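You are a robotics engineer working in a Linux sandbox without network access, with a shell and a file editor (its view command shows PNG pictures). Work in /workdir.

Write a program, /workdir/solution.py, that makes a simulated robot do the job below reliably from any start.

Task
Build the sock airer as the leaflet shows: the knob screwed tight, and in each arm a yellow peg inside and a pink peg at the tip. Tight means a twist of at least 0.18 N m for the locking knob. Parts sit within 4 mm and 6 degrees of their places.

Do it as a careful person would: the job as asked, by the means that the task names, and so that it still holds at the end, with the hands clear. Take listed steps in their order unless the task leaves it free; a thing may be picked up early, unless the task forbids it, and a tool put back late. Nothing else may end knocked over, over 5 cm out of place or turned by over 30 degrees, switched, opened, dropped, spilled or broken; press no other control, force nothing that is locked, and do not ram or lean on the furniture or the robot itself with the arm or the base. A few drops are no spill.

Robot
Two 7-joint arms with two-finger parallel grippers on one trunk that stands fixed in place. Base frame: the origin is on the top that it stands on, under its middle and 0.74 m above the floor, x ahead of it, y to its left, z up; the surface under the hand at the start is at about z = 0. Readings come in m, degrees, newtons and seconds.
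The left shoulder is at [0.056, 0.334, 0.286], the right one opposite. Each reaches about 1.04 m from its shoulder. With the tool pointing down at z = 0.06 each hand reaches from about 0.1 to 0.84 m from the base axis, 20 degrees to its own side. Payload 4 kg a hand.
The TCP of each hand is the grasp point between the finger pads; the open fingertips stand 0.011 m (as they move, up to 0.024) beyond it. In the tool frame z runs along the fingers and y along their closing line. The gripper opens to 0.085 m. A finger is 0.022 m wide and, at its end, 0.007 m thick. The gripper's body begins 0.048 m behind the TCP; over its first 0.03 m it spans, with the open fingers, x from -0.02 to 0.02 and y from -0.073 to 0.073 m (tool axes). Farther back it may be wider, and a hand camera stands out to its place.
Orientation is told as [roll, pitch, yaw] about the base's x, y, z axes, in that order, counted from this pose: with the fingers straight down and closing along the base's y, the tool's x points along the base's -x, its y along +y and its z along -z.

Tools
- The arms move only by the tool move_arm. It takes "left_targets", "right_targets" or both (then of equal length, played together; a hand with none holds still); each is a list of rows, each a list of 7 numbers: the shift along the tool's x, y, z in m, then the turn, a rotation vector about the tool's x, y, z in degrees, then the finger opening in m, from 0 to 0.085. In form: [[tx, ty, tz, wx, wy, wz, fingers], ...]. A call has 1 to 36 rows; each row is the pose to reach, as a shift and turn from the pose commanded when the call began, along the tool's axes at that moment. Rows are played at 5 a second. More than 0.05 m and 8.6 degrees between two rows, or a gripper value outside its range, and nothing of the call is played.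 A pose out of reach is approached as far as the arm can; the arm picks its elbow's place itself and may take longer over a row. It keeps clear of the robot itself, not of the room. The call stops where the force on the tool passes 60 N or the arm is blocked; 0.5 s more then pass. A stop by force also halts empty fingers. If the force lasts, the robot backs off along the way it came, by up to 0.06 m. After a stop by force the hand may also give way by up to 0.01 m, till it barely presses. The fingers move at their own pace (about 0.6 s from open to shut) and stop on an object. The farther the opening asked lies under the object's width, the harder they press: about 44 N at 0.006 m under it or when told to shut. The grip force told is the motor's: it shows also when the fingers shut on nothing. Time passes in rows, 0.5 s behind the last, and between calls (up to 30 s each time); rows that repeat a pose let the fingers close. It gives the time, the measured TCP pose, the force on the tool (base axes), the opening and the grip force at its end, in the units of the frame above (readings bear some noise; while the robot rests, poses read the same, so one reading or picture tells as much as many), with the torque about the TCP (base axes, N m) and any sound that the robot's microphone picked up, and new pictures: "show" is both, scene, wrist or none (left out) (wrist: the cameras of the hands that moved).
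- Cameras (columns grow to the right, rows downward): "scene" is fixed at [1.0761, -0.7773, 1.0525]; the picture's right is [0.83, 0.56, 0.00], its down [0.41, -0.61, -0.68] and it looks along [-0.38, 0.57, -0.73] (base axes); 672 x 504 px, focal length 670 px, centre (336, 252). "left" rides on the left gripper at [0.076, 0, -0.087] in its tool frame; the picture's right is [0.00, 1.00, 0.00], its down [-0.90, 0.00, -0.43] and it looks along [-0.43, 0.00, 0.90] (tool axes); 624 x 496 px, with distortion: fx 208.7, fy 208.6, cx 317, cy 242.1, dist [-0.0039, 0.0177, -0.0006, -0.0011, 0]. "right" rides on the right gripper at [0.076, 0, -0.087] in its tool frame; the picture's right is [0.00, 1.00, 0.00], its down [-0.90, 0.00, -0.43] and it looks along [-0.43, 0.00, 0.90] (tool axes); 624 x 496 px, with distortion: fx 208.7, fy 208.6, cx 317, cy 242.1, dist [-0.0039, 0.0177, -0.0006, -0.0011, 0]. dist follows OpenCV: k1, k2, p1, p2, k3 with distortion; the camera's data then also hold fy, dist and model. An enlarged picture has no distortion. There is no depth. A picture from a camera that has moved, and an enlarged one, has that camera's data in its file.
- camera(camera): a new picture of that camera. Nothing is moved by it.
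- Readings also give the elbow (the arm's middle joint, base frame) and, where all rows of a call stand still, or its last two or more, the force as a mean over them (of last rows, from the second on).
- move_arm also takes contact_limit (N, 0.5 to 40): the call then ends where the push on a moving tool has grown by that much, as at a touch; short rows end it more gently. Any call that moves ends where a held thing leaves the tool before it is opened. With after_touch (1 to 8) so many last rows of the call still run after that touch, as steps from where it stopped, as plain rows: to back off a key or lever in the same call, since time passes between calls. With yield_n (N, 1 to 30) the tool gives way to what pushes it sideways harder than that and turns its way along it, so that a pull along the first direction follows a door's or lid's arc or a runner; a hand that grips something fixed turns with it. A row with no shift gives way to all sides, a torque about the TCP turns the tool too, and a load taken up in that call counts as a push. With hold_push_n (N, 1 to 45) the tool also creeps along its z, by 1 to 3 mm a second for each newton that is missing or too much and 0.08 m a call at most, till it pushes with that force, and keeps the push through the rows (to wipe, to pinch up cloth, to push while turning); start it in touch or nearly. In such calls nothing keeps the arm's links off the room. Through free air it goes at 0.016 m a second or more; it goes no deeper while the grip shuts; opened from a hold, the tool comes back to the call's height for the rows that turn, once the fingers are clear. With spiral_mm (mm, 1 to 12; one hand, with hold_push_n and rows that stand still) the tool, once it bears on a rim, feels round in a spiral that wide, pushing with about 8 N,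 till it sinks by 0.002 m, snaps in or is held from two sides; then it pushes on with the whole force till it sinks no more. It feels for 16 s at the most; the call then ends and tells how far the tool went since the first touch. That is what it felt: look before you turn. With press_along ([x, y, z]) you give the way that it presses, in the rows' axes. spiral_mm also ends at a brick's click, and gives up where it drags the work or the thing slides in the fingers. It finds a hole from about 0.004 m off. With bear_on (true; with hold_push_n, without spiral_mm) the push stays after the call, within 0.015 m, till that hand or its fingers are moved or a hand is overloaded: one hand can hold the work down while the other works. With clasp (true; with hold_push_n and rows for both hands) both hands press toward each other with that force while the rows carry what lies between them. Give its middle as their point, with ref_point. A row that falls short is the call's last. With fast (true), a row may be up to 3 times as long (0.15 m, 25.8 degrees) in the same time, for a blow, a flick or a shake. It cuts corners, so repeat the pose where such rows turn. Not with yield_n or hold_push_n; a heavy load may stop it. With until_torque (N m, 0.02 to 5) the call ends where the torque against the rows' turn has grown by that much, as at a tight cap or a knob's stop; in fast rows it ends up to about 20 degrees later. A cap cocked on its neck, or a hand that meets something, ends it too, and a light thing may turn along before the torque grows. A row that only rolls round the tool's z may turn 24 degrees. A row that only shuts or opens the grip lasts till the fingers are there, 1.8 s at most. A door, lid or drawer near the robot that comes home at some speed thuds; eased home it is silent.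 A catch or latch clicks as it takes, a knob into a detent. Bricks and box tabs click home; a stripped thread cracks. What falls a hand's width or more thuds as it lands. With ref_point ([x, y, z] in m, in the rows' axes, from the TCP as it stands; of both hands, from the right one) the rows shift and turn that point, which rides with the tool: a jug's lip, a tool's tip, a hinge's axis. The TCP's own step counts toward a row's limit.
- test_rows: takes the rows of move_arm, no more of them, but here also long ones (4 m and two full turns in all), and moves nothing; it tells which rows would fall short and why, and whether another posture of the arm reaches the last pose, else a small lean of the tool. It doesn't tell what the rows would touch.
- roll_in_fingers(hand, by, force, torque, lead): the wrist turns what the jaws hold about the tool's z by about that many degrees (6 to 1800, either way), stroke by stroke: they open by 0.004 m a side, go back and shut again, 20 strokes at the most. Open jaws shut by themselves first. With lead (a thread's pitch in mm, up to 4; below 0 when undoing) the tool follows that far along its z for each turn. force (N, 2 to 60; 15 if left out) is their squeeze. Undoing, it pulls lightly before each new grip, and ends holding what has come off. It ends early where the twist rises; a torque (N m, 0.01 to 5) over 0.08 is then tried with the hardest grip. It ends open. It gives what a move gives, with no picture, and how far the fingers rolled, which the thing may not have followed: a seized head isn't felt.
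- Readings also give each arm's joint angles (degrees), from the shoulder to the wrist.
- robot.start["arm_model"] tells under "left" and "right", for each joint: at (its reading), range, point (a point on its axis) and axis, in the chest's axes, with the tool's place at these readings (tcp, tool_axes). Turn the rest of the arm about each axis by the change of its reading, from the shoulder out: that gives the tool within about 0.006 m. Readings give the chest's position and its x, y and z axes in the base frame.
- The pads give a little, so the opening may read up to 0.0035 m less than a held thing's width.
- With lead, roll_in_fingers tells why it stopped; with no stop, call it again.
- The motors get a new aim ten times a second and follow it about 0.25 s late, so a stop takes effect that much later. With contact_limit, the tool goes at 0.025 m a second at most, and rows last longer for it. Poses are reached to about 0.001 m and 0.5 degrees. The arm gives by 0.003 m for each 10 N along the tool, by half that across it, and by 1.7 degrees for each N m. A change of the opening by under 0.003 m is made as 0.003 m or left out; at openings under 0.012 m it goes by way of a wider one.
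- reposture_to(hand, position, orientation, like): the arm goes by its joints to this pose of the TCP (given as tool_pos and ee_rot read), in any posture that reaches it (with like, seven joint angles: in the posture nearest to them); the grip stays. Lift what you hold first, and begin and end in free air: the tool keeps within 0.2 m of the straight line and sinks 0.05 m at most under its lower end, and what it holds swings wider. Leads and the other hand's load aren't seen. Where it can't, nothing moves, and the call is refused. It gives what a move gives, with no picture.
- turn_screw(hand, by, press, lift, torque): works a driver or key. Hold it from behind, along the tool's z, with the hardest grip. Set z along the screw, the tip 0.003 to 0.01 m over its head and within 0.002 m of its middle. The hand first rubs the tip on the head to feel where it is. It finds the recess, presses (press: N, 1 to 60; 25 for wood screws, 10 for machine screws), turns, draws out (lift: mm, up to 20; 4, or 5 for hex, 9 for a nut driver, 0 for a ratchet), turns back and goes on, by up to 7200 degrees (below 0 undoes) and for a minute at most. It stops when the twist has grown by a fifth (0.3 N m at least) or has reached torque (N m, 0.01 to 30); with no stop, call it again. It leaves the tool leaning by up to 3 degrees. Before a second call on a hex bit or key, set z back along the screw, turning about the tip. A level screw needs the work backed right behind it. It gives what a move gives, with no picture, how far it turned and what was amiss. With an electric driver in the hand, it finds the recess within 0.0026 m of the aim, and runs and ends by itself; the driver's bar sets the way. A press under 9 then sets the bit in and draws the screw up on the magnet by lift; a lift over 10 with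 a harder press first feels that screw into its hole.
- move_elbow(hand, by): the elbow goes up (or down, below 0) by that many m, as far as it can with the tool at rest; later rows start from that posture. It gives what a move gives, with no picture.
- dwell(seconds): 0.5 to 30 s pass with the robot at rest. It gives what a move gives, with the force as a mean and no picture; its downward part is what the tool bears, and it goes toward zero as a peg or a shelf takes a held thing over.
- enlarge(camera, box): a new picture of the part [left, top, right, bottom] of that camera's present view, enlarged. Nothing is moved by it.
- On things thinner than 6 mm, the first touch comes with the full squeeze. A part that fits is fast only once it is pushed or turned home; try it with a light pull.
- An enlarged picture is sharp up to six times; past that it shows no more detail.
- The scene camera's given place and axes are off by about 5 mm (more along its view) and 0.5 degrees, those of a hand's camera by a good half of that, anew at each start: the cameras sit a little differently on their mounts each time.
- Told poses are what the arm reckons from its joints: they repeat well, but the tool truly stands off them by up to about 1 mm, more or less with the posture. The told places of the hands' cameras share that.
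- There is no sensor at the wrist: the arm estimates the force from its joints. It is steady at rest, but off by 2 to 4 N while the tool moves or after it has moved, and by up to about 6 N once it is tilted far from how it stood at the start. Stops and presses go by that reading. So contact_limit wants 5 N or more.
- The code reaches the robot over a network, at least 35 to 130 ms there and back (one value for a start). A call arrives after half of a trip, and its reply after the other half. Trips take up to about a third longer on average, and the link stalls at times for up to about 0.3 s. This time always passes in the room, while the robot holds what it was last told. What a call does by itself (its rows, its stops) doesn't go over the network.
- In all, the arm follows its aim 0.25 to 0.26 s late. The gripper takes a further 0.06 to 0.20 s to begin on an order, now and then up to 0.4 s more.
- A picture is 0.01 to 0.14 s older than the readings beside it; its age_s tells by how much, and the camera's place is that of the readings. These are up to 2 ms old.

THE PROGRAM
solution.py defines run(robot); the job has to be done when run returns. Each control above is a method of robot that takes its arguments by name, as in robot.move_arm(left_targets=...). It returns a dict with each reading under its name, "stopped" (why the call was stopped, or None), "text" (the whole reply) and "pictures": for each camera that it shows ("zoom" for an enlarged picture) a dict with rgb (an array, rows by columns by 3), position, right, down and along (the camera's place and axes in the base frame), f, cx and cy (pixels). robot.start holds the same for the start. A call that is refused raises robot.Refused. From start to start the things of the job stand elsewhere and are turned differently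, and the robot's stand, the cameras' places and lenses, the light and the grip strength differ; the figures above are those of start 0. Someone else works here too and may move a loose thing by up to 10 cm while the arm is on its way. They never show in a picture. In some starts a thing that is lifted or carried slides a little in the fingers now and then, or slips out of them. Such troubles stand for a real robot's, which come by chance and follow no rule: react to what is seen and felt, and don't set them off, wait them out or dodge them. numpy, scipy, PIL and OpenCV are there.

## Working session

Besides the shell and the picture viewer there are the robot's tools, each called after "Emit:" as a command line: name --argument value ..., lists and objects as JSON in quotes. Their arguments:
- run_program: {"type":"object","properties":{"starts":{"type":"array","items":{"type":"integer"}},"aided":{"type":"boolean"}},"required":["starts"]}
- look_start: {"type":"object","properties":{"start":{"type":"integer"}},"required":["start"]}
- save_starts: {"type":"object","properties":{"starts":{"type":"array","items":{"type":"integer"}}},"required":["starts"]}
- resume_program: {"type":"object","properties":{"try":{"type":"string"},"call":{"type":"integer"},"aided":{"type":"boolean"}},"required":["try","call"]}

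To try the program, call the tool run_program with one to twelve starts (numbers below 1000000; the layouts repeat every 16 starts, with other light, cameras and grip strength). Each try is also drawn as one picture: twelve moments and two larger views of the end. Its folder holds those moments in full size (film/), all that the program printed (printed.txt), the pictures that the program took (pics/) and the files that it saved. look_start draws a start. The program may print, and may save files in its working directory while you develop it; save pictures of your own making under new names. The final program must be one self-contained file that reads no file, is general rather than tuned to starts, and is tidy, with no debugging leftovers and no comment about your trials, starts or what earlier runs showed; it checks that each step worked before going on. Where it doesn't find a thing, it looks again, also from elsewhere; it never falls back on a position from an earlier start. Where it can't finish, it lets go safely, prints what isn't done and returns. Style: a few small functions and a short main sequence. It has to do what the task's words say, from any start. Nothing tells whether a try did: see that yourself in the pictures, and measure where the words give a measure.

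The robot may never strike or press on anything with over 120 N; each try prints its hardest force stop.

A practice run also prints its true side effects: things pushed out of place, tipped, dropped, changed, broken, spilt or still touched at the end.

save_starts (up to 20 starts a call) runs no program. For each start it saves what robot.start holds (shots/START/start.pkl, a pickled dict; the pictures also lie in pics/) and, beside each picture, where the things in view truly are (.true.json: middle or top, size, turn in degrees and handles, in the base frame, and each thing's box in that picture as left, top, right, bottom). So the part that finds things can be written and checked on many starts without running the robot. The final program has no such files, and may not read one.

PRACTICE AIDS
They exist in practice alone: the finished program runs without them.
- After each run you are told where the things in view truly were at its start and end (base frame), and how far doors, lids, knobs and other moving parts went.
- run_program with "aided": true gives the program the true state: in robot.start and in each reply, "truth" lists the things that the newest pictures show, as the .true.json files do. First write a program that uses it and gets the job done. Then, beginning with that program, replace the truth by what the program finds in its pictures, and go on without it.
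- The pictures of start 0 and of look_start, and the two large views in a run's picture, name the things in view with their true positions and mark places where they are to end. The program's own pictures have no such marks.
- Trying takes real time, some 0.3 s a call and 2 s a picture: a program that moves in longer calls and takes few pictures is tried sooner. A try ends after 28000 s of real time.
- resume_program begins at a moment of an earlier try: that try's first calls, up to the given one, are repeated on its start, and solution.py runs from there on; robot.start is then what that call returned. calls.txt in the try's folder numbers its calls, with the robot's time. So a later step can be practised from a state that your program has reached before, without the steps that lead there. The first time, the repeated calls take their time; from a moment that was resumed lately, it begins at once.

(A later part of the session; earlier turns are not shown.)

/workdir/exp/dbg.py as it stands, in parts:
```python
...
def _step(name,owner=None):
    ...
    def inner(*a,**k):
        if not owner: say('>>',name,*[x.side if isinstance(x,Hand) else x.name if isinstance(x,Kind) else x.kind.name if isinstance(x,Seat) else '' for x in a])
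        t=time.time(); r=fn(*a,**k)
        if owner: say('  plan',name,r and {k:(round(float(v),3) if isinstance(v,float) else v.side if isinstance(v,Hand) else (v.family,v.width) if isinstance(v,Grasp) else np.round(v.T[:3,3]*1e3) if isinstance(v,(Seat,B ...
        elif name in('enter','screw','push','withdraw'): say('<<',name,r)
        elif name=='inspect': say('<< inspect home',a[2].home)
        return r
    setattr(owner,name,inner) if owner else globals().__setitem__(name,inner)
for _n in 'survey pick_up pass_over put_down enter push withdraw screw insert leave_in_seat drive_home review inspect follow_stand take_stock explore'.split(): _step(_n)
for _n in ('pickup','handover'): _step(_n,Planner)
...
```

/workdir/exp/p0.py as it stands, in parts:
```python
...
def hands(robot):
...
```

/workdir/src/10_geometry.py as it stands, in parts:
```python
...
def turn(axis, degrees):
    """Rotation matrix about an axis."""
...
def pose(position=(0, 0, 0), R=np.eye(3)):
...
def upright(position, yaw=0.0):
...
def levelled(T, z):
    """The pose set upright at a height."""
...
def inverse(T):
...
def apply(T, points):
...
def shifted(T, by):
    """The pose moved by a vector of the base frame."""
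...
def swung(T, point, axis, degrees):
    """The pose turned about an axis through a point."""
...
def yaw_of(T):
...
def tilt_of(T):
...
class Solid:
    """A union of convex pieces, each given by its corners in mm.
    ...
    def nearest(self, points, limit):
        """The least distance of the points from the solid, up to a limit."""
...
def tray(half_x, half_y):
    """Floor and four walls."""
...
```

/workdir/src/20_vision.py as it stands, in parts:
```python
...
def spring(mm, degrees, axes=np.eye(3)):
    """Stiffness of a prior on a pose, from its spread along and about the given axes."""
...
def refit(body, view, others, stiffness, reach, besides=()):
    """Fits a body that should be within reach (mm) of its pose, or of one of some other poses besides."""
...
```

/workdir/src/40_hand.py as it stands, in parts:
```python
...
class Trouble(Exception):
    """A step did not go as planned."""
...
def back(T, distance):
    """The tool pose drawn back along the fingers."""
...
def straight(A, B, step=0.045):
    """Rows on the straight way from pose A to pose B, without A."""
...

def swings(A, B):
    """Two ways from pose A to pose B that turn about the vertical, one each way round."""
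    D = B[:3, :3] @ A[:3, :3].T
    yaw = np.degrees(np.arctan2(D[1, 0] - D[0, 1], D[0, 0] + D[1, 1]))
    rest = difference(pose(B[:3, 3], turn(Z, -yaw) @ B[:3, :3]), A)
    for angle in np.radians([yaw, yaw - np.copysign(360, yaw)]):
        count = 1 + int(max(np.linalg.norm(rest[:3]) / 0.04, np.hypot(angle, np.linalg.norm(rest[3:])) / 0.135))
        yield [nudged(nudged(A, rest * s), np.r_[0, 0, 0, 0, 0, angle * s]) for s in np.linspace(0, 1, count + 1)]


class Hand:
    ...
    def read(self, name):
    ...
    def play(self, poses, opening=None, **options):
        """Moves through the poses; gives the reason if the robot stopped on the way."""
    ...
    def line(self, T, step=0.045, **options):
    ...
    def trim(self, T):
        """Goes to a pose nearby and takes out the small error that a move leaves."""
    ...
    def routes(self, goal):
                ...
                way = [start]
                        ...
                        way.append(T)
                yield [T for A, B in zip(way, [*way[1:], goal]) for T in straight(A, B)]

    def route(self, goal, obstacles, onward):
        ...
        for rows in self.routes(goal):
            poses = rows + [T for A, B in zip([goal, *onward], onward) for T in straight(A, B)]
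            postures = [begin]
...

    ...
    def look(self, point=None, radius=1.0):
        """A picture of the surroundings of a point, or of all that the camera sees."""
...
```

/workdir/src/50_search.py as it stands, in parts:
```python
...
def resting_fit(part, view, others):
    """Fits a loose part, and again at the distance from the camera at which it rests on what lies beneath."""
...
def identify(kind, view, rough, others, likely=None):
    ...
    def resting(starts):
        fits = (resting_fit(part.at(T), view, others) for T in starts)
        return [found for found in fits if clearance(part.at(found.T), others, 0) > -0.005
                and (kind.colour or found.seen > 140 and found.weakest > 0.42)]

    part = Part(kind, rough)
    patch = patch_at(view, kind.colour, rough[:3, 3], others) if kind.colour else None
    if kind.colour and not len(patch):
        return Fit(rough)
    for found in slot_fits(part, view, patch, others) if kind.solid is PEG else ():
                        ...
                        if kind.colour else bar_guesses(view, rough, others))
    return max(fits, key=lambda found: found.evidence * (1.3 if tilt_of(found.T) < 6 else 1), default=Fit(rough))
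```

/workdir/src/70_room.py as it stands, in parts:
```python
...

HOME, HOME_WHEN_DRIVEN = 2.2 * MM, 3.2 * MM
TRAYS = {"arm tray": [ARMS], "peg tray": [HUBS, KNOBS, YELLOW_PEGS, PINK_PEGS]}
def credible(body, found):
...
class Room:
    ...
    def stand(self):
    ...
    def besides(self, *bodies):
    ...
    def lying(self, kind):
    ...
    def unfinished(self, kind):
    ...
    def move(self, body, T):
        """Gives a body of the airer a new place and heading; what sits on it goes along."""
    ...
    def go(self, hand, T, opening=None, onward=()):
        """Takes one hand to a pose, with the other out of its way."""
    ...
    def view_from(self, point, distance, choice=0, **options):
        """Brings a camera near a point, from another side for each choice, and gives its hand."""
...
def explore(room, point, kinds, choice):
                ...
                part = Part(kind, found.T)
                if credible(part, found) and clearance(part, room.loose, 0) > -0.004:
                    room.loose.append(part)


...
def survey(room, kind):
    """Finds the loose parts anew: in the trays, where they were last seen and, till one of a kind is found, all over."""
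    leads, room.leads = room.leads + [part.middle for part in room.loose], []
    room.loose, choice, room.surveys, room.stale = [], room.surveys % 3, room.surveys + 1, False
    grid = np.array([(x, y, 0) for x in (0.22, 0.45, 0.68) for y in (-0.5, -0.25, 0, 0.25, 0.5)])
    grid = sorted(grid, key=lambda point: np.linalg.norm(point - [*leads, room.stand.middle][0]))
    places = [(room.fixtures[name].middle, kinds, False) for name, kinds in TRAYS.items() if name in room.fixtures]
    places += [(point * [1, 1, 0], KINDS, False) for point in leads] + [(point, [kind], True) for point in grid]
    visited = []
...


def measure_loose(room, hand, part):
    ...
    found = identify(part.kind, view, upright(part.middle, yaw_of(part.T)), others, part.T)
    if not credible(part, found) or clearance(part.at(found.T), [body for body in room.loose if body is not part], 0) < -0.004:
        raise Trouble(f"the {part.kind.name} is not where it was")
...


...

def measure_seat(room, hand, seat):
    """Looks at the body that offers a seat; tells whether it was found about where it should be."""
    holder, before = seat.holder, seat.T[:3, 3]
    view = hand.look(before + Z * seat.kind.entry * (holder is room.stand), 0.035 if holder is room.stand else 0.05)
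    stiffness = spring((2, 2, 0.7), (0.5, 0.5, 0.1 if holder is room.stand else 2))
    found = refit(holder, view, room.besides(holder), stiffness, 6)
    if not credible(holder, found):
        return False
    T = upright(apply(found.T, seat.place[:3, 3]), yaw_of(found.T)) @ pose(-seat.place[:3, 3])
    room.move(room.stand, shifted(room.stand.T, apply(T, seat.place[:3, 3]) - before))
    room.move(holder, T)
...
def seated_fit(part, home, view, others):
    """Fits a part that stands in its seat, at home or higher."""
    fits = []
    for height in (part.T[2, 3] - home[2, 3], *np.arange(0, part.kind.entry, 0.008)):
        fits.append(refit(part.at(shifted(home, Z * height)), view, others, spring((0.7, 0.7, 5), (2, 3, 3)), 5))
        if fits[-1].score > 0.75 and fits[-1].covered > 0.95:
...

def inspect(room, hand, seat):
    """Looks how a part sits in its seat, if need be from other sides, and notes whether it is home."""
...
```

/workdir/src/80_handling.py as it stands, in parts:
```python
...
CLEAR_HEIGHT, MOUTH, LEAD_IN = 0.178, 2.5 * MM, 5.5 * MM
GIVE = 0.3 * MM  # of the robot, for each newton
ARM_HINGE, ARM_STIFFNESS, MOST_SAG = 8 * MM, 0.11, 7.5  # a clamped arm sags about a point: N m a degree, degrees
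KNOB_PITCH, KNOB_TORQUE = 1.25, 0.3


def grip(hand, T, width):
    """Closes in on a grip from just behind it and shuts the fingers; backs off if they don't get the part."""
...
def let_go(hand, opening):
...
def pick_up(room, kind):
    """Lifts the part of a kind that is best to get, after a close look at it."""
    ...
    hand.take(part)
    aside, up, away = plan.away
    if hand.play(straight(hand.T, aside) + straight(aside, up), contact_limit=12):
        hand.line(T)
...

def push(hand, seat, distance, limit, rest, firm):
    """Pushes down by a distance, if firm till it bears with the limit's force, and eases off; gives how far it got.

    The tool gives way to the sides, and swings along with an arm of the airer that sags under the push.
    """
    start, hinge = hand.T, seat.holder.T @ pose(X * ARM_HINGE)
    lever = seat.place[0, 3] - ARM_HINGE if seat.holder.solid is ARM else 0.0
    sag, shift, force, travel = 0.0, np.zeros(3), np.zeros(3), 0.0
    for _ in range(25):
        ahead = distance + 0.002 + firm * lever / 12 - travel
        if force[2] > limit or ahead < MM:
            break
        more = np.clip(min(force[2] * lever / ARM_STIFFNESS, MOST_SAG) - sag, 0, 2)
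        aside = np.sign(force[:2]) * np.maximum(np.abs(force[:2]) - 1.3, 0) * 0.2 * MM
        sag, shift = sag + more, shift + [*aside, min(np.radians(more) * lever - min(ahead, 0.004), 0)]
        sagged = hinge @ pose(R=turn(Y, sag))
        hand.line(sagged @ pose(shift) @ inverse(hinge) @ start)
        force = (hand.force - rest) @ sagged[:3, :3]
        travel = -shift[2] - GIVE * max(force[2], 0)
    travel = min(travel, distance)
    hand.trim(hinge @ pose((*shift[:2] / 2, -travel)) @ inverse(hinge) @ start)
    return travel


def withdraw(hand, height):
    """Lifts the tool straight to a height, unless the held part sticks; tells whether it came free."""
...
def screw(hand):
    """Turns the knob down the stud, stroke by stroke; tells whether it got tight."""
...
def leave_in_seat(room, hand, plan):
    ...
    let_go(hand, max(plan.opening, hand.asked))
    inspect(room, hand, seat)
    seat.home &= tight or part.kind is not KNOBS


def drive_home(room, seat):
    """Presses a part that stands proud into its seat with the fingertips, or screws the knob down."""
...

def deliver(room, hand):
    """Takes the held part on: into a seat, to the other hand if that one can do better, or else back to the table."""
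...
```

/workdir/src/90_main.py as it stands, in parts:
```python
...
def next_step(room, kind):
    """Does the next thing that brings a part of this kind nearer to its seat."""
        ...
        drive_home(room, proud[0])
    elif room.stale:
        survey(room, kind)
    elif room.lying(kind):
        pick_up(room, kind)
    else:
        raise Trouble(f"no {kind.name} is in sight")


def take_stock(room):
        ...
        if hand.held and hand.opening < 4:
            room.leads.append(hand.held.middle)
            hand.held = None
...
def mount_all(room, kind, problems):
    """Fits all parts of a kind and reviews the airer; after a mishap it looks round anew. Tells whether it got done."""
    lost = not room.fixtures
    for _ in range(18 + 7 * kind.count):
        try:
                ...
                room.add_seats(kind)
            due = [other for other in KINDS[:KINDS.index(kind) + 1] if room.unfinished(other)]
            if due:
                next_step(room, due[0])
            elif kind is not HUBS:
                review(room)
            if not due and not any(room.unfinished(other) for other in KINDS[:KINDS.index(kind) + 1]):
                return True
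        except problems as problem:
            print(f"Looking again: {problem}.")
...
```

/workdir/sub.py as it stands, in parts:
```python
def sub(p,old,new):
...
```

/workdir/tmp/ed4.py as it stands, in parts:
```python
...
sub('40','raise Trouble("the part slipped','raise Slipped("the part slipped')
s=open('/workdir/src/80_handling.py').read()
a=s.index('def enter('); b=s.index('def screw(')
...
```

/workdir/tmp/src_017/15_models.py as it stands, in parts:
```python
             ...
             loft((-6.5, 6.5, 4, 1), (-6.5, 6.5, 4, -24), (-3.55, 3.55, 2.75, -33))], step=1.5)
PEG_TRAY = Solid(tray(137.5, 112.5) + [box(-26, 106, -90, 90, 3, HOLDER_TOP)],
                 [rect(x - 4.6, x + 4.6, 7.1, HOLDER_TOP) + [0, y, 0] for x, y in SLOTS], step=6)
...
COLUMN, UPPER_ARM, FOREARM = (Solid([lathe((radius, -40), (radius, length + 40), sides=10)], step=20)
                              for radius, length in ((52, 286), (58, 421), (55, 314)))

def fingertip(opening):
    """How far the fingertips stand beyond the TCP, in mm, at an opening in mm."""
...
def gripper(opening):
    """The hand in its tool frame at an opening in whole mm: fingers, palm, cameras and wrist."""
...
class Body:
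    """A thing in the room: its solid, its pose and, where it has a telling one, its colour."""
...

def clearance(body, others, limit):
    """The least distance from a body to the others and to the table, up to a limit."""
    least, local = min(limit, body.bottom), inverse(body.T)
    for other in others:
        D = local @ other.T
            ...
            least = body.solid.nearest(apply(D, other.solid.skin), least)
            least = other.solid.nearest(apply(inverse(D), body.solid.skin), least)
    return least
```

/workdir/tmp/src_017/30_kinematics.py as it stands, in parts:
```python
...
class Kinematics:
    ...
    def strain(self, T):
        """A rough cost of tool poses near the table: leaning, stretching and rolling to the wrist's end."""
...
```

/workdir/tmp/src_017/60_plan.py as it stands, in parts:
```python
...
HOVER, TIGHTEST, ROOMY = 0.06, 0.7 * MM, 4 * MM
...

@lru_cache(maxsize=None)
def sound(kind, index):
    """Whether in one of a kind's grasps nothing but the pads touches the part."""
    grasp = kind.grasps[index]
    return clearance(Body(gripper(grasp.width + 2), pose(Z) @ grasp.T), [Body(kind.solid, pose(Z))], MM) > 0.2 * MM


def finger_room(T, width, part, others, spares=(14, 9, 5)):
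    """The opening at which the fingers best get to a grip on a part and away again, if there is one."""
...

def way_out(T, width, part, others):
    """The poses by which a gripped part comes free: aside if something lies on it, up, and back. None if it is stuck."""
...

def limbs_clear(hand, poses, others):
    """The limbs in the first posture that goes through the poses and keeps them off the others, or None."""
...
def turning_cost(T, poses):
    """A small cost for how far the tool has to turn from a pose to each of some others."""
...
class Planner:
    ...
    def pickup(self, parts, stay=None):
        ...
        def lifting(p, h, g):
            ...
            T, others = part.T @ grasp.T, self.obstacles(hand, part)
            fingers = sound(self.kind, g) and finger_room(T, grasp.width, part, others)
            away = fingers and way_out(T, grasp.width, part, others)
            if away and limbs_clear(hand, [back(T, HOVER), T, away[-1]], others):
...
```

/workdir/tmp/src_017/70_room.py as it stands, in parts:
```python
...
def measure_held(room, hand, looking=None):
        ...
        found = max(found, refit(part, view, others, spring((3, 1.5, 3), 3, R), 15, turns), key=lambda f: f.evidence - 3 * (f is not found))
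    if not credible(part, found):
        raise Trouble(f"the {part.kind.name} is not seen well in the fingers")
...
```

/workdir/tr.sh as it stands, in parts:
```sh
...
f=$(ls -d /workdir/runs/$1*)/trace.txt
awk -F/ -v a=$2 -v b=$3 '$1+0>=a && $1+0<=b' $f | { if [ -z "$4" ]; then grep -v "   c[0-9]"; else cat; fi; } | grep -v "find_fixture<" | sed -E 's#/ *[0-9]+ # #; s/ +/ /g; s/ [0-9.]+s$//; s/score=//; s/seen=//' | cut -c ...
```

```bash
cd /workdir && n=$(grep -n "fit v103" runs/020_start58/trace.txt | head -1 | cut -d: -f1); sed -n "$((n-30)),$((n+2))p" runs/020_start58/trace.txt | sed -E 's#/ *[0-9]+ # #; s/ +/ /g' | cut -c1-160;  n=$(grep -n "fit v385" runs/020_start62/trace.txt | head -1 | cut -d: -f1); sed -n "$((n-27)),$((n-2))p" runs/020_start62/trace.txt | sed -E 's#/ *[0-9]+ # #; s/ +/ /g' | cut -c1-150
```

```text
 639.4 fit v100 held_fit<measure_held yellowPEG p=[ 587. -149.7 208.9] yaw=-39.4 tilt=0.4 score=0.81 seen=74 cov=1.00 d=[-0.5 0.2 -2.2 -0. 0.5 -0.1] 0.1s
 639.4 fit v101 measure_seat<sight_seat ARM p=[523.4 -97.7 131. ] yaw=-39.6 tilt=0.3 score=0.92 seen=273 cov=1.00 d=[-0.6 0.3 0.4 -0.2 -0.2 -0.1] 0.1s
 640.6 c380 r 1 try_seat<insert p=[ 556.7 -124.9 246.4] F=[ 0.8 -2. -0.4] op=12.1 
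 640.6 >> enter right 
 642.5 c381 r 1 enter<try_seat p=[ 555.1 -123.5 212.3] F=[-0.2 -1.1 -1. ] op=12.1 
 643.2 c382 r 1 trim<enter p=[ 557.1 -124.6 211.1] F=[-0.3 -1.3 -0.5] op=12.1 
 644.0 c383 r 1 trim<enter p=[ 556. -124.6 212.5] F=[ 1.4 -0.9 -0.7] op=12.1 
 644.7 c384 r 1 trim<enter p=[ 556.5 -123.6 211. ] F=[ 1.9 -1.1 -1. ] op=12.1 
 646.0 c385 r 4 enter<try_seat p=[ 555.7 -124.3 203.2] F=[-0.2 -1.7 0.8] op=12.1 
 646.0 << enter [-0.2 -1.1 -1. ]
 646.0 >> push right yellow peg 
 646.8 c386 r 1 push<try_seat p=[ 556.2 -124.3 201.3] F=[-0.5 -2.2 3.3] op=12.1 
 647.5 c387 r 1 push<try_seat p=[ 557.3 -125.7 197.3] F=[-0.1 -2.8 4.5] op=12.1 
 648.3 c388 r 1 push<try_seat p=[ 557.7 -125.7 191.7] F=[ 1.2 -0.9 5. ] op=12.1 
 649.0 c389 r 1 push<try_seat p=[ 557.8 -126. 186.9] F=[ 1.8 -2.9 4.7] op=12.1 
 649.8 c390 r 1 push<try_seat p=[ 557.7 -125.7 183.8] F=[ 0.9 -3.1 5.3] op=12.1 
 650.5 c391 r 1 push<try_seat p=[ 557.4 -125.9 179.2] F=[ 2.4 -1.3 4.8] op=12.1 
 651.3 c392 r 1 push<try_seat p=[ 557.1 -125.2 175.5] F=[ 1.1 -3. 5.4] op=12.1 
 652.0 c393 r 1 push<try_seat p=[ 557.1 -125. 175. ] F=[-1.2 -2.3 11.4] op=12.1 
 652.8 c394 r 1 push<try_seat p=[ 558.1 -125.6 174.3] F=[-6.1 -3.7 22.3] op=12.1 
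 653.5 c395 r 1 push<try_seat p=[ 559.6 -126.2 169.6] F=[-5.6 -4. 31. ] op=12.1 
 654.2 c396 r 1 trim<push p=[ 557.5 -124.7 169.4] F=[ 3.5 -0.1 15.6] op=12.1 
 655.0 c397 r 1 trim<push p=[ 554.5 -127. 169.5] F=[ 4.7 -0.3 4.6] op=12.1 
 655.7 c398 r 1 trim<push p=[ 553.2 -127.4 171.3] F=[ 3.2 -2.6 -4.5] op=12.1 
 655.7 << push 0.02580700182794391
 655.7 fit v102 held_fit<measure_held yellowPEG p=[ 561.1 -134.5 139.4] yaw=-39.3 tilt=0.5 score=0.95 seen=13 cov=1.00 d=[ 2.5 -1.8 3.4 -0.1 0.1 0.1] 0.1s
 655.7 >> leave_in_seat right 
 657.3 c400 r 1 fingers<let_go p=[ 553.3 -127.2 170.9] F=[ 0.8 -0.8 -0.7] op=26.0 
 658.4 c401 r 2 let_go<leave_in_seat p=[ 540.3 -115.6 232.2] F=[-0.3 -2.4 -0.3] op=26.0 
 658.4 >> inspect right yellow peg
 658.4 fit v103 measure_seat<inspect ARM p=[522.5 -99.9 130.6] yaw=-40.2 tilt=0.0 score=0.21 seen=204 cov=1.00 d=[-0.9 -2.3 0. -0. 0. -0.6] 0.1s
 658.4 truth yellow sock peg [0.558, -0.133, 0.133] -39.0 1 [0.108, 0.157]
 658.4 fit v104 seated_fit<inspect yellowPEG p=[ 559.1 -133. 140.5] yaw=-39.3 tilt=1.2 score=0.97 seen=73 cov=1.00 d=[-2.8 -3.5 1.2 -1.2 0.1 0.3] 0.1s
1413.9 fit v383 measure_seat<sight_seat ARM p=[468.5 52.8 130.8] yaw=106.7 tilt=0.2 score=0.95 seen=293 cov=1.00 d=[0.7 0.5 0.2 0.2 0.1 1.3] 0.1s
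1415.1 c878 r 1 try_seat<insert p=[452.5 102.6 239.1] F=[ 1. -2.3 0.3] op=12.0 
1415.1 >> enter right 
1417.0 c879 r 1 enter<try_seat p=[452.6 100.9 205.9] F=[ 1.7 -1.5 1.7] op=12.0 
1417.8 c880 r 1 trim<enter p=[452.8 101.2 204.8] F=[ 1.5 -1.3 0.8] op=12.0 
1419.4 c881 r 5 enter<try_seat p=[453.1 101.2 196.4] F=[ 1.9 -0.5 2.7] op=12.0 
1419.4 << enter [ 1.7 -1.5 1.7]
1419.4 >> push right yellow peg 
1420.2 c882 r 1 push<try_seat p=[453.2 101.5 194.9] F=[ 1.6 -0.9 5.6] op=12.0 
1421.0 c883 r 1 push<try_seat p=[453.2 102.5 191.3] F=[ 1.9 -2.8 9.8] op=12.0 
1421.7 c884 r 1 push<try_seat p=[453.1 103.8 184.4] F=[ 2.4 -3. 10.4] op=12.0 
1422.5 c885 r 1 push<try_seat p=[453. 104. 180.7] F=[ 3.2 -2.8 9.9] op=12.0 
1423.3 c886 r 1 push<try_seat p=[452.9 103.2 175.5] F=[ 4.3 -1.6 9. ] op=12.0 
1424.1 c887 r 1 push<try_seat p=[452.4 103.7 173.2] F=[ 4.5 -1.7 9.3] op=12.0 
1424.8 c888 r 1 push<try_seat p=[452.4 103.1 168.8] F=[ 4.7 -1.8 10.3] op=12.0 
1425.6 c889 r 1 push<try_seat p=[452.7 103.2 168.5] F=[ 2.5 -3. 17. ] op=12.0 
1426.4 c890 r 1 push<try_seat p=[453.1 104.1 167.2] F=[-1.8 -6.9 26. ] op=12.0 
1427.2 c891 r 1 push<try_seat p=[453. 104.9 164.3] F=[-2. -6.2 36.4] op=12.0 
1427.9 c892 r 1 trim<push p=[453.9 102.5 163.9] F=[ 1.7 1.3 24.3] op=12.0 
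1428.7 c893 r 1 trim<push p=[452.7 101.4 164.1] F=[ 4.8 6.6 11.9] op=12.0 
1429.5 c894 r 1 trim<push p=[450.9 99.2 164.7] F=[2.5 6.1 2.7] op=12.0 
1429.5 << push 0.02448373983379331
1429.5 fit v384 held_fit<measure_held yellowPEG p=[452.7 95.8 138. ] yaw=107.5 tilt=0.6 score=0.82 seen=36 cov=1.00 d=[ 0.7 -2.9 1.7 0.2 -0.1 0.6] 0.1
1429.5 >> leave_in_seat right 
1431.2 c896 r 1 fingers<let_go p=[450.8 99.2 164.6] F=[ 3.4 -0.3 0.5] op=26.0 
1432.1 c897 r 2 let_go<leave_in_seat p=[452.6 95. 223.3] F=[ 2.5 -0.1 -0.5] op=26.0 
```

```bash
cd /workdir && cp -r src tmp/src_020 && python3 - <<'E'
from sub import sub
sub('15','''PEG_TRAY = Solid(tray(137.5, 112.5) + [box(-26, 106, -90, 90, 3, HOLDER_TOP)],''',
'''PEG_TRAY = Solid(tray(137.5, 112.5) + [box(-26, 106, -90, 90, 30, HOLDER_TOP)]
                 + [box(-26, 106, y - 2, y + 2, 3, 31) for y in (-88, 88)],''')
sub('15','((52, 286), (58, 421), (55, 314))','((52, 286), (85, 421), (60, 314))')
sub('15','''def clearance(body, others, limit):
    """The least distance from a body to the others and to the table, up to a limit."""
    least, local = min(limit, body.bottom), inverse(body.T)
''','''def separation(body, others, limit):
    """The least distance from a body to the others, up to a limit."""
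    least, local = limit, inverse(body.T)
''')
sub('15','''            least = other.solid.nearest(apply(inverse(D), body.solid.skin), least)
    return least''','''            least = other.solid.nearest(apply(inverse(D), body.solid.skin), least)
    return least


def clearance(body, others, limit):
    """The least distance from a body to the others and to the table, up to a limit."""
    return separation(body, others, min(limit, body.bottom))''')

# identify
sub('50','''        fits = (resting_fit(part.at(T), view, others) for T in starts)
        return [found for found in fits if clearance(part.at(found.T), others, 0) > -0.005
                and (kind.colour or found.seen > 140 and found.weakest > 0.42)]
''','''        fits = (resting_fit(part.at(T), view, others) for T in starts)
        return [found for found in fits if clearance(part.at(found.T), others, 0) > -0.004
                and (kind.colour or found.seen > 140 and found.weakest > 0.42)]

    def merit(found):
        flat, sunk = np.abs(found.T[2, :3]).max() > 0.99, -clearance(part.at(found.T), others, -MM)
        return found.evidence * found.score * (1.3 if flat else 1) * (1 - sunk / 0.015)
''')
sub('50','''key=lambda found: found.evidence * (1.3 if tilt_of(found.T) < 6 else 1), default=Fit(rough))''','key=merit, default=Fit(rough))')

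# exits
s=open('src/60_plan.py').read()
a=s.index('def way_out'); b=s.index('def limbs_clear')
s=s[:a]+'''def exits(part, others):
    """The shifts after which a part can rise freely: none or, where something is over it, a little up and then aside."""
    def room(shift, body):
        return separation(part.at(shifted(part.T, shift)), [body], ROOMY)

    def free(lift, aside, margin):
        sliding, rising = np.linspace(lift, aside, 4), np.linspace(aside + Z * 0.004, aside + Z * 0.052, 9)
        return all(all(room(shift, body) > min(resting, 0) - 0.5 * MM for shift in sliding)
                   and all(room(shift, body) > min(max(resting, raised), margin) - 0.5 * MM for shift in rising)
                   for body, resting, raised in near)

    near = [(body, room(0 * Z, body), room(Z * 0.004, body)) for body in others if separation(part, [body], 0.07) < 0.07]
    ways = [(Z * lift, turn(Z, way) @ (reach, 0, lift))
            for reach, lift in itertools.product((0.016, 0.032), (0.0015, 0.011)) for way in range(0, 360, 45)]
    for margin in (ROOMY, MM):
        if free(0 * Z, 0 * Z, margin):
            return [(0 * Z, 0 * Z)]
        if found := list(itertools.islice((way for way in ways if free(*way, margin)), 4)):
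            return found
    return []


def way_out(T, width, part, shifts, others):
    """The poses by which a gripped part comes free: through one of its exits, up, and back. None if it is stuck."""
    hold = inverse(T) @ part.T
    for (lift, aside), rise in itertools.product(shifts, (0.04, 0.012)):
        rising = [shifted(T, aside + Z * rise * share) for share in (0, 0.15, 0.4, 1)]
        drawing = [back(rising[-1], HOVER * share) for share in (0.15, 0.4, 0.7, 1)]
        if (all(clearance(part.at(P @ hold), others, ROOMY) > TIGHTEST for P in drawing)
                and all(clearance(Body(gripper(width), P), others, ROOMY) > TIGHTEST for P in rising + drawing)):
            return [shifted(T, lift), rising[0], rising[-1], drawing[-1]]
    return None


'''+s[b:]
open('src/60_plan.py','w').write(s)
sub('60','''        @lru_cache(maxsize=None)
        def lifting(p, h, g):''','''        @lru_cache(maxsize=None)
        def exits_of(part):
            return exits(part, self.room.besides(part))

        @lru_cache(maxsize=None)
        def lifting(p, h, g):''')
sub('60','''            fingers = sound(self.kind, g) and finger_room(T, grasp.width, part, others)
            away = fingers and way_out(T, grasp.width, part, others)''','''            fingers = exits_of(part) and sound(self.kind, g) and finger_room(T, grasp.width, part, others)
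            away = fingers and way_out(T, grasp.width, part, exits_of(part), others)''')
sub('80','''    aside, up, away = plan.away
    if hand.play(straight(hand.T, aside) + straight(aside, up), contact_limit=12):''','''    *way, away = plan.away
    if hand.play(through([T, *way]), contact_limit=12):''')
sub('40','''def swings(A, B):''','''def through(poses):
    """Rows on straight ways from the first pose through the others."""
    return [T for A, B in zip(poses, poses[1:]) if not np.allclose(A, B) for T in straight(A, B)]


def swings(A, B):''')
sub('40','''                yield [T for A, B in zip(way, [*way[1:], goal]) for T in straight(A, B)]''','''                yield through([*way, goal])''')
sub('40','''            poses = rows + [T for A, B in zip([goal, *onward], onward) for T in straight(A, B)]''','''            poses = rows + through([goal, *onward])''')

# push
s=open('src/80_handling.py').read()
a=s.index('def push('); b=s.index('def withdraw')
s=s[:a]+'''def push(hand, seat, distance, limit, rest, firm):
    """Pushes down by a distance, if firm till it bears with the limit's force, and eases off; gives how far it got.

    The tool leans along with an arm of the airer that sags under the push.
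    """
    start = aim = hand.T
    lever = seat.place[0, 3] - ARM_HINGE if seat.holder.solid is ARM else 0.0
    sunk, sag, force, easing = 0.0, 0.0, 0.0, False
    for _ in range(30):
        ahead = distance + firm * (0.003 + 0.3 * lever) - (start[2, 3] - hand.T[2, 3])
        easing = easing or force > limit or ahead < MM
        if easing and force < 3:
            break
        sunk += -force * GIVE if easing else np.clip(min((limit + 3 - force) * GIVE, ahead), 0.002, 0.006)
        sag = 0.0 if easing else np.clip(force * lever / ARM_STIFFNESS, sag, min(sag + 2, MOST_SAG))
        last, aim = aim, swung(shifted(start, -Z * sunk), seat.T[:3, 3], seat.T[:3, 1], sag)
        hand.line(hand.T @ inverse(last) @ aim)
        force = hand.force[2] - rest[2]
    return start[2, 3] - hand.T[2, 3]


'''+s[b:]
open('src/80_handling.py','w').write(s)
sub('80','GIVE = 0.3 * MM','GIVE = 0.7 * MM')
sub('80','8 * MM, 0.11, 7.5 ','8 * MM, 0.11, 4.5 ')
sub('80','1.25, 0.3\n','1.25, 0.38\n')

# room
sub('70','''    T = upright(apply(found.T, seat.place[:3, 3]), yaw_of(found.T)) @ pose(-seat.place[:3, 3])
    room.move(room.stand, shifted(room.stand.T, apply(T, seat.place[:3, 3]) - before))''','''    T = upright(apply(found.T, seat.place[:3, 3]), yaw_of(found.T)) @ pose(-seat.place[:3, 3])
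    room.move(room.stand, shifted(room.stand.T, T[:3, 3] - holder.T[:3, 3]))''')
sub('70','''    holder, before = seat.holder, seat.T[:3, 3]
    view = hand.look(before + Z''','''    holder = seat.holder
    view = hand.look(seat.T[:3, 3] + Z''')
sub('70','''    found = refit(holder, view, room.besides(holder), stiffness, 6)
''','''    found = refit(holder, view, room.besides(holder), stiffness, 6, swivels(holder))
''')
sub('70','''def measure_seat(''','''def swivels(body):
    """Other poses that an arm can take in its socket."""
    return [body.T @ upright((0, 0, 0), angle) for angle in (-7.5, -5, -2.5, 2.5, 5, 7.5) if body.solid is ARM]


def measure_seat(''')
sub('70','spring((0.7, 0.7, 5), (2, 3, 3)), 5))','spring(4, (1.5, 2, 4), home[:3, :3]), 8, swivels(part.at(start))))')
sub('70','''        fits.append(refit(part.at(shifted(home, Z * height)), view''','''        start = shifted(home, Z * height)
        fits.append(refit(part.at(start), view''')
sub('70','''    for height in (part.T[2, 3] - home[2, 3], *np.arange(0, part.kind.entry, 0.008)):''','''    for height in np.arange(0, part.kind.entry, 0.008):''')
s=open('src/70_room.py').read()
a=s.index('def inspect(')
s=s[:a]+'''def inspect(room, seat, hand=None):
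    """Looks how a part sits in its seat, if need be from other sides, and notes whether it is home."""
    part, seat.home = seat.part, False
    for choice in range(3):
        hand = hand if hand and not choice else room.view_from(seat.T[:3, 3], 0.2, choice, pitches=(-25, -40))
        if choice:
            measure_seat(room, hand, seat)
        home = seat.T @ seat.offset(part.T).spin
        found = seated_fit(part, home, hand.look(part.middle, part.solid.radius + 0.015), room.besides(part))
        offset = seat.offset(found.T)
        if credible(part, found) and found.covered > 0.85 and offset.aside < 0.01 and offset.above > -0.005:
            seat.home = offset.above < (HOME_WHEN_DRIVEN if seat.drives else HOME) and offset.angle < 10
            part.T = levelled(found.T, home[2, 3]) if seat.home else found.T
            return hand
    room.leads.append((part.middle, part.kind))
    seat.part, seat.drives = None, 0
    raise Trouble(f"the {part.kind.name} is not in its seat")


def review(room):
    """Looks down on the airer, notes how its arms stand and inspects every part that is not plainly there."""
    top = apply(room.stand.T, Z * 0.14)
    view, doubtful = room.view_from(top, 0.25).look(top, 0.135), []
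    for seat in room.seats:
        if seat.part and seat.kind is not HUBS:
            found = refit(seat.part, view, room.besides(seat.part), spring((3, 3, 1), (1, 3, 3)), 6, swivels(seat.part))
            if not credible(seat.part, found):
                doubtful.append(seat)
            elif seat.kind is ARMS:
                room.move(seat.part, found.T)
            else:
                seat.part.T = levelled(found.T, seat.part.T[2, 3])
    for seat in doubtful:
        inspect(room, seat)


def crooked_arms(room):
    """The arms' seats in which the arm has swung from the way that the others show, each with the pose that it should have."""
    seats = [seat for seat in room.seats if seat.kind is ARMS]
    angles = np.array([yaw_of(inverse(seat.T) @ seat.part.T) for seat in seats])
    return [(seat, seat.part.T @ upright((0, 0, 0), -angle))
            for seat, angle in zip(seats, angles - np.median(angles)) if abs(angle) > CROOKED]
'''
open('src/70_room.py','w').write(s)
sub('70','HOME, HOME_WHEN_DRIVEN = 2.2 * MM, 3.2 * MM','HOME, HOME_WHEN_DRIVEN, CROOKED = 2.0 * MM, 3.2 * MM, 2.5')
sub('70','''    leads, room.leads = room.leads + [part.middle for part in room.loose], []''','''    leads, room.leads = room.leads + [(part.middle, part.kind) for part in room.loose], []''')
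sub('70','''    grid = sorted(grid, key=lambda point: np.linalg.norm(point - [*leads, room.stand.middle][0]))''','''    last = next((point for point, other in leads if other is kind), room.stand.middle)
    grid = sorted([last * [1, 1, 0], *grid], key=lambda point: np.linalg.norm(point - last))''')
sub('70','''    places += [(point * [1, 1, 0], KINDS, False) for point in leads] +''','''    places += [(point * [1, 1, 0], [other], False) for point, other in leads] +''')
sub('70','''                if credible(part, found) and clearance(part, room.loose, 0) > -0.004:
                    room.loose.append(part)''','''                if credible(part, found) and (kind.colour or found.score > 0.62):
                    room.loose.append(part)''')
sub('70','''    if not credible(part, found) or clearance(part.at(found.T), [body for body in room.loose if body is not part], 0) < -0.004:''','''    if not credible(part, found):''')

s=open('src/80_handling.py').read()
a=s.index('def drive_home('); b=s.index('def deliver(')
s=s[:a]+'''def fingertips_at(T, point, opening, R):
    """The tool pose, turned as given, that has its fingertips at a point in mm of a frame."""
    return pose(apply(T, np.array(point) * MM), R) @ pose(-Z * fingertip(opening) * MM)


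def hover_over(room, part, frame, point, opening, yaws, leans):
    """Brings the handiest hand over a point of a seated part; gives it, and its pose with the fingertips there."""
    others, heading = room.besides(part), yaw_of(frame)
    poses = np.array([fingertips_at(frame, point, opening, turn(Z, heading + yaw) @ DOWN @ turn(Y, lean))
                      for yaw in yaws for lean in leans])
    costs = np.array([hand.kinematics.strain(poses) + turning_cost(hand.T, poses) for hand in room.hands])
    for h, i in zip(*np.unravel_index(np.argsort(costs, axis=None)[:np.isfinite(costs).sum()], costs.shape)):
        hand, T = room.hands[h], poses[i]
        if clearance(Body(gripper(opening), T), others, ROOMY) > TIGHTEST and limbs_clear(hand, [back(T, HOVER), T], others):
            room.go(hand, back(T, HOVER), opening, [T])
            return hand, T
    raise Trouble(f"no hand gets at the {part.kind.name}")


def drive_home(room, seat):
    """Presses a part that stands proud into its seat with the fingertips, or screws the knob down."""
    part, (point, opening) = seat.part, seat.kind.drive
    hand, T = hover_over(room, part, part.T, point, opening, range(0, 360, 30), (0,) if part.kind is KNOBS else (0, -15, 15))
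    inspect(room, seat, hand)
    T = fingertips_at(part.T, point, opening, T[:3, :3])
    room.go(hand, back(T, HOVER), opening, [T])
    seat.drives, tight = seat.drives + 1, True
    if part.kind is KNOBS:
        hand.trim(back(T, 0.02))
        hand.line(T, contact_limit=8)
        tight = screw(hand)
    else:
        hand.trim(shifted(T, Z * 0.006))
        push(hand, seat, seat.offset(part.T).above + 0.007, part.kind.force + 4 * min(seat.drives, 3), hand.force, firm=True)
    hand.line(back(T, HOVER))
    inspect(room, seat, hand)
    seat.home &= tight


def straighten(room, seat, straight_pose):
    """Swings an arm back in its socket, by shutting the fingers on it where it belongs."""
    seat.drives += 1
    hand, T = hover_over(room, seat.part, straight_pose, (72, 0, 0), 42, (0, 180), (0, -20, 20, -40, 40))
    grip(hand, T, 19)
    hand.trim(T)
    let_go(hand, 42)


'''+s[b:]
open('src/80_handling.py','w').write(s)
sub('80','''    inspect(room, hand, seat)
    seat.home &= tight or''','''    inspect(room, seat, hand)
    seat.home &= tight or''')

s=open('src/90_main.py').read()
s=s.replace('''    elif room.stale:
        survey(room, kind)
    elif room.lying(kind):
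        pick_up(room, kind)
    else:
        raise Trouble(f"no {kind.name} is in sight")
''','''    elif room.lying(kind) and not room.stale:
        pick_up(room, kind)
    else:
        survey(room, kind)
        if not room.lying(kind):
            raise Trouble(f"no {kind.name} is in sight")


def in_order(room, kinds):
    """Reviews the airer and straightens its arms; tells whether all parts of these kinds were as they should be."""
    review(room)
    crooked = [(seat, T) for seat, T in crooked_arms(room) if seat.drives < 4]
    for seat, T in crooked:
        straighten(room, seat, T)
    return not crooked and not any(room.unfinished(kind) for kind in kinds)
''')
s=s.replace('room.leads.append(hand.held.middle)','room.leads.append((hand.held.middle, hand.held.kind))')
s=s.replace('''    lost = not room.fixtures
''','''    lost, kinds = not room.fixtures, KINDS[:KINDS.index(kind) + 1]
''')
s=s.replace('''            due = [other for other in KINDS[:KINDS.index(kind) + 1] if room.unfinished(other)]
            if due:
                next_step(room, due[0])
            elif kind is not HUBS:
                review(room)
            if not due and not any(room.unfinished(other) for other in KINDS[:KINDS.index(kind) + 1]):
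                return True
''','''            due = [other for other in kinds if room.unfinished(other)]
            if due:
                next_step(room, due[0])
            elif kind is HUBS or in_order(room, kinds):
                return True
''')
open('src/90_main.py','w').write(s)
sub('exp/dbg','a[2].home','a[1].home')
sub('exp/dbg','drive_home review','drive_home straighten review')
E
python3 build.py exp/dbg.py; cat tmp/t8.py
```

```text
2176 lines
# offline planning over the surveyed scenes
exec(open('/workdir/dev.py').read())
class Rb: pass
def scene(s):
    r=Rb(); r.start=pickle.load(open(rundir(f'012_start{s}')+'/room.pkl','rb'))['start']; room=Room(r)
    sc=pickle.load(open(f'tmp/scene{s%16}.pkl','rb'))
    room.fixtures={n.lower().replace('_',' '):Body(SOL[n],T) for n,T,_ in sc['fixed']}; room.loose=[Part(KINDS[k],T) for k,T in sc['loose']]
    return room
def lean(T): return round(np.degrees(np.arccos(-T[2,2])))
if __name__=='__main__':
  for s in map(int,sys.argv[1:]):
    room=scene(s); rep=[]; t00=time.time()
    for kind in KINDS:
        room.add_seats(kind)
        while (seats:=room.free_seats(kind)):
            t0=time.time(); P=Planner(room,kind); p=P.pickup(room.lying(kind))
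            if p is None: rep.append(f'NONE[{kind.name} {room.lying(kind)[0].middle*1e3} tilt {tilt_of(room.lying(kind)[0].T):.0f} {time.time()-t0:.0f}s]'); part=room.lying(kind)[0]; seats[0].part=part; part.T=seats[0].T; room.loose.remove(part); continue
            hand=p.hand; d=P.delivery(hand,p.part,p.grasp.T,p.grasp.width); tag=hand.side[0]; g=p.grasp; l0=lean(p.part.T@g.T)
            if d is None or d.cost>8:
                h=P.handover(hand,p.part,g.T,g.width)
                if h: hand=hand.other; g=h.grasp; d=P.delivery(hand,p.part,g.T,g.width); tag+='>'+hand.side[0]
            dt=time.time()-t0
            rep.append(f"{kind.name[0].upper()}{tag}{p.cost:.0f}"+(f"/{l0},{lean(d.seat.T@d.spin@g.T)}" if l0+lean(d.seat.T@d.spin@g.T)>5 else '')+('s' if d.short else '')+(f'({dt:.0f}s)' if dt>3 else ''))
            room.busy=hand; p.part.T=d.seat.T@d.spin; d.seat.part=p.part; room.loose.remove(p.part)
    print(s,' '.join(rep),f'{time.time()-t00:.0f}s',flush=True)
```

```bash
cd /workdir && ls && wc -l src/* && ls tmp | head -80
```

```text
build.py
dev.py
exp
mkstate.py
mont.py
pics
runs
shots
showlog.py
sl.py
solution.py
src
start0
sub.py
tmp
tr.sh
    23 src/00_head.py
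   194 src/10_geometry.py
    84 src/15_models.py
   292 src/20_vision.py
    94 src/30_kinematics.py
   218 src/40_hand.py
    93 src/45_parts.py
   181 src/50_search.py
   222 src/60_plan.py
   319 src/70_room.py
   275 src/80_handling.py
    73 src/90_main.py
  2068 total
E12.pkl
a.png
b.png
b0.png
b1.png
both.sh
col.pkl
dev_engine.py
ed1.py
ed2.py
ed3.py
ed4.py
g1.pkl
g1.py
g2.pkl
g2.py
g3.py
g4.py
ik1.py
ims33.pkl
ims43.pkl
m0.png
m1.png
m2.png
meas.py
meas2.py
o1.txt
o2.txt
pushes.py
q.sh
sag.py
scene0.pkl
scene1.pkl
scene10.pkl
scene11.pkl
scene12.pkl
scene13.pkl
scene14.pkl
scene2.pkl
scene4.pkl
scene7.pkl
scene8.pkl
scene9.pkl
src_017
src_020
steps.py
t1.py
t10.py
t11.py
t12.py
t13.py
t14.py
t15.py
t16.py
t17.py
t18.py
t19.py
t2.py
t20.py
t21.py
t22.py
t23.py
t24.py
t3.py
t4.py
t5.py
t6.py
t7.py
t8.py
t9.py
white.pkl
```

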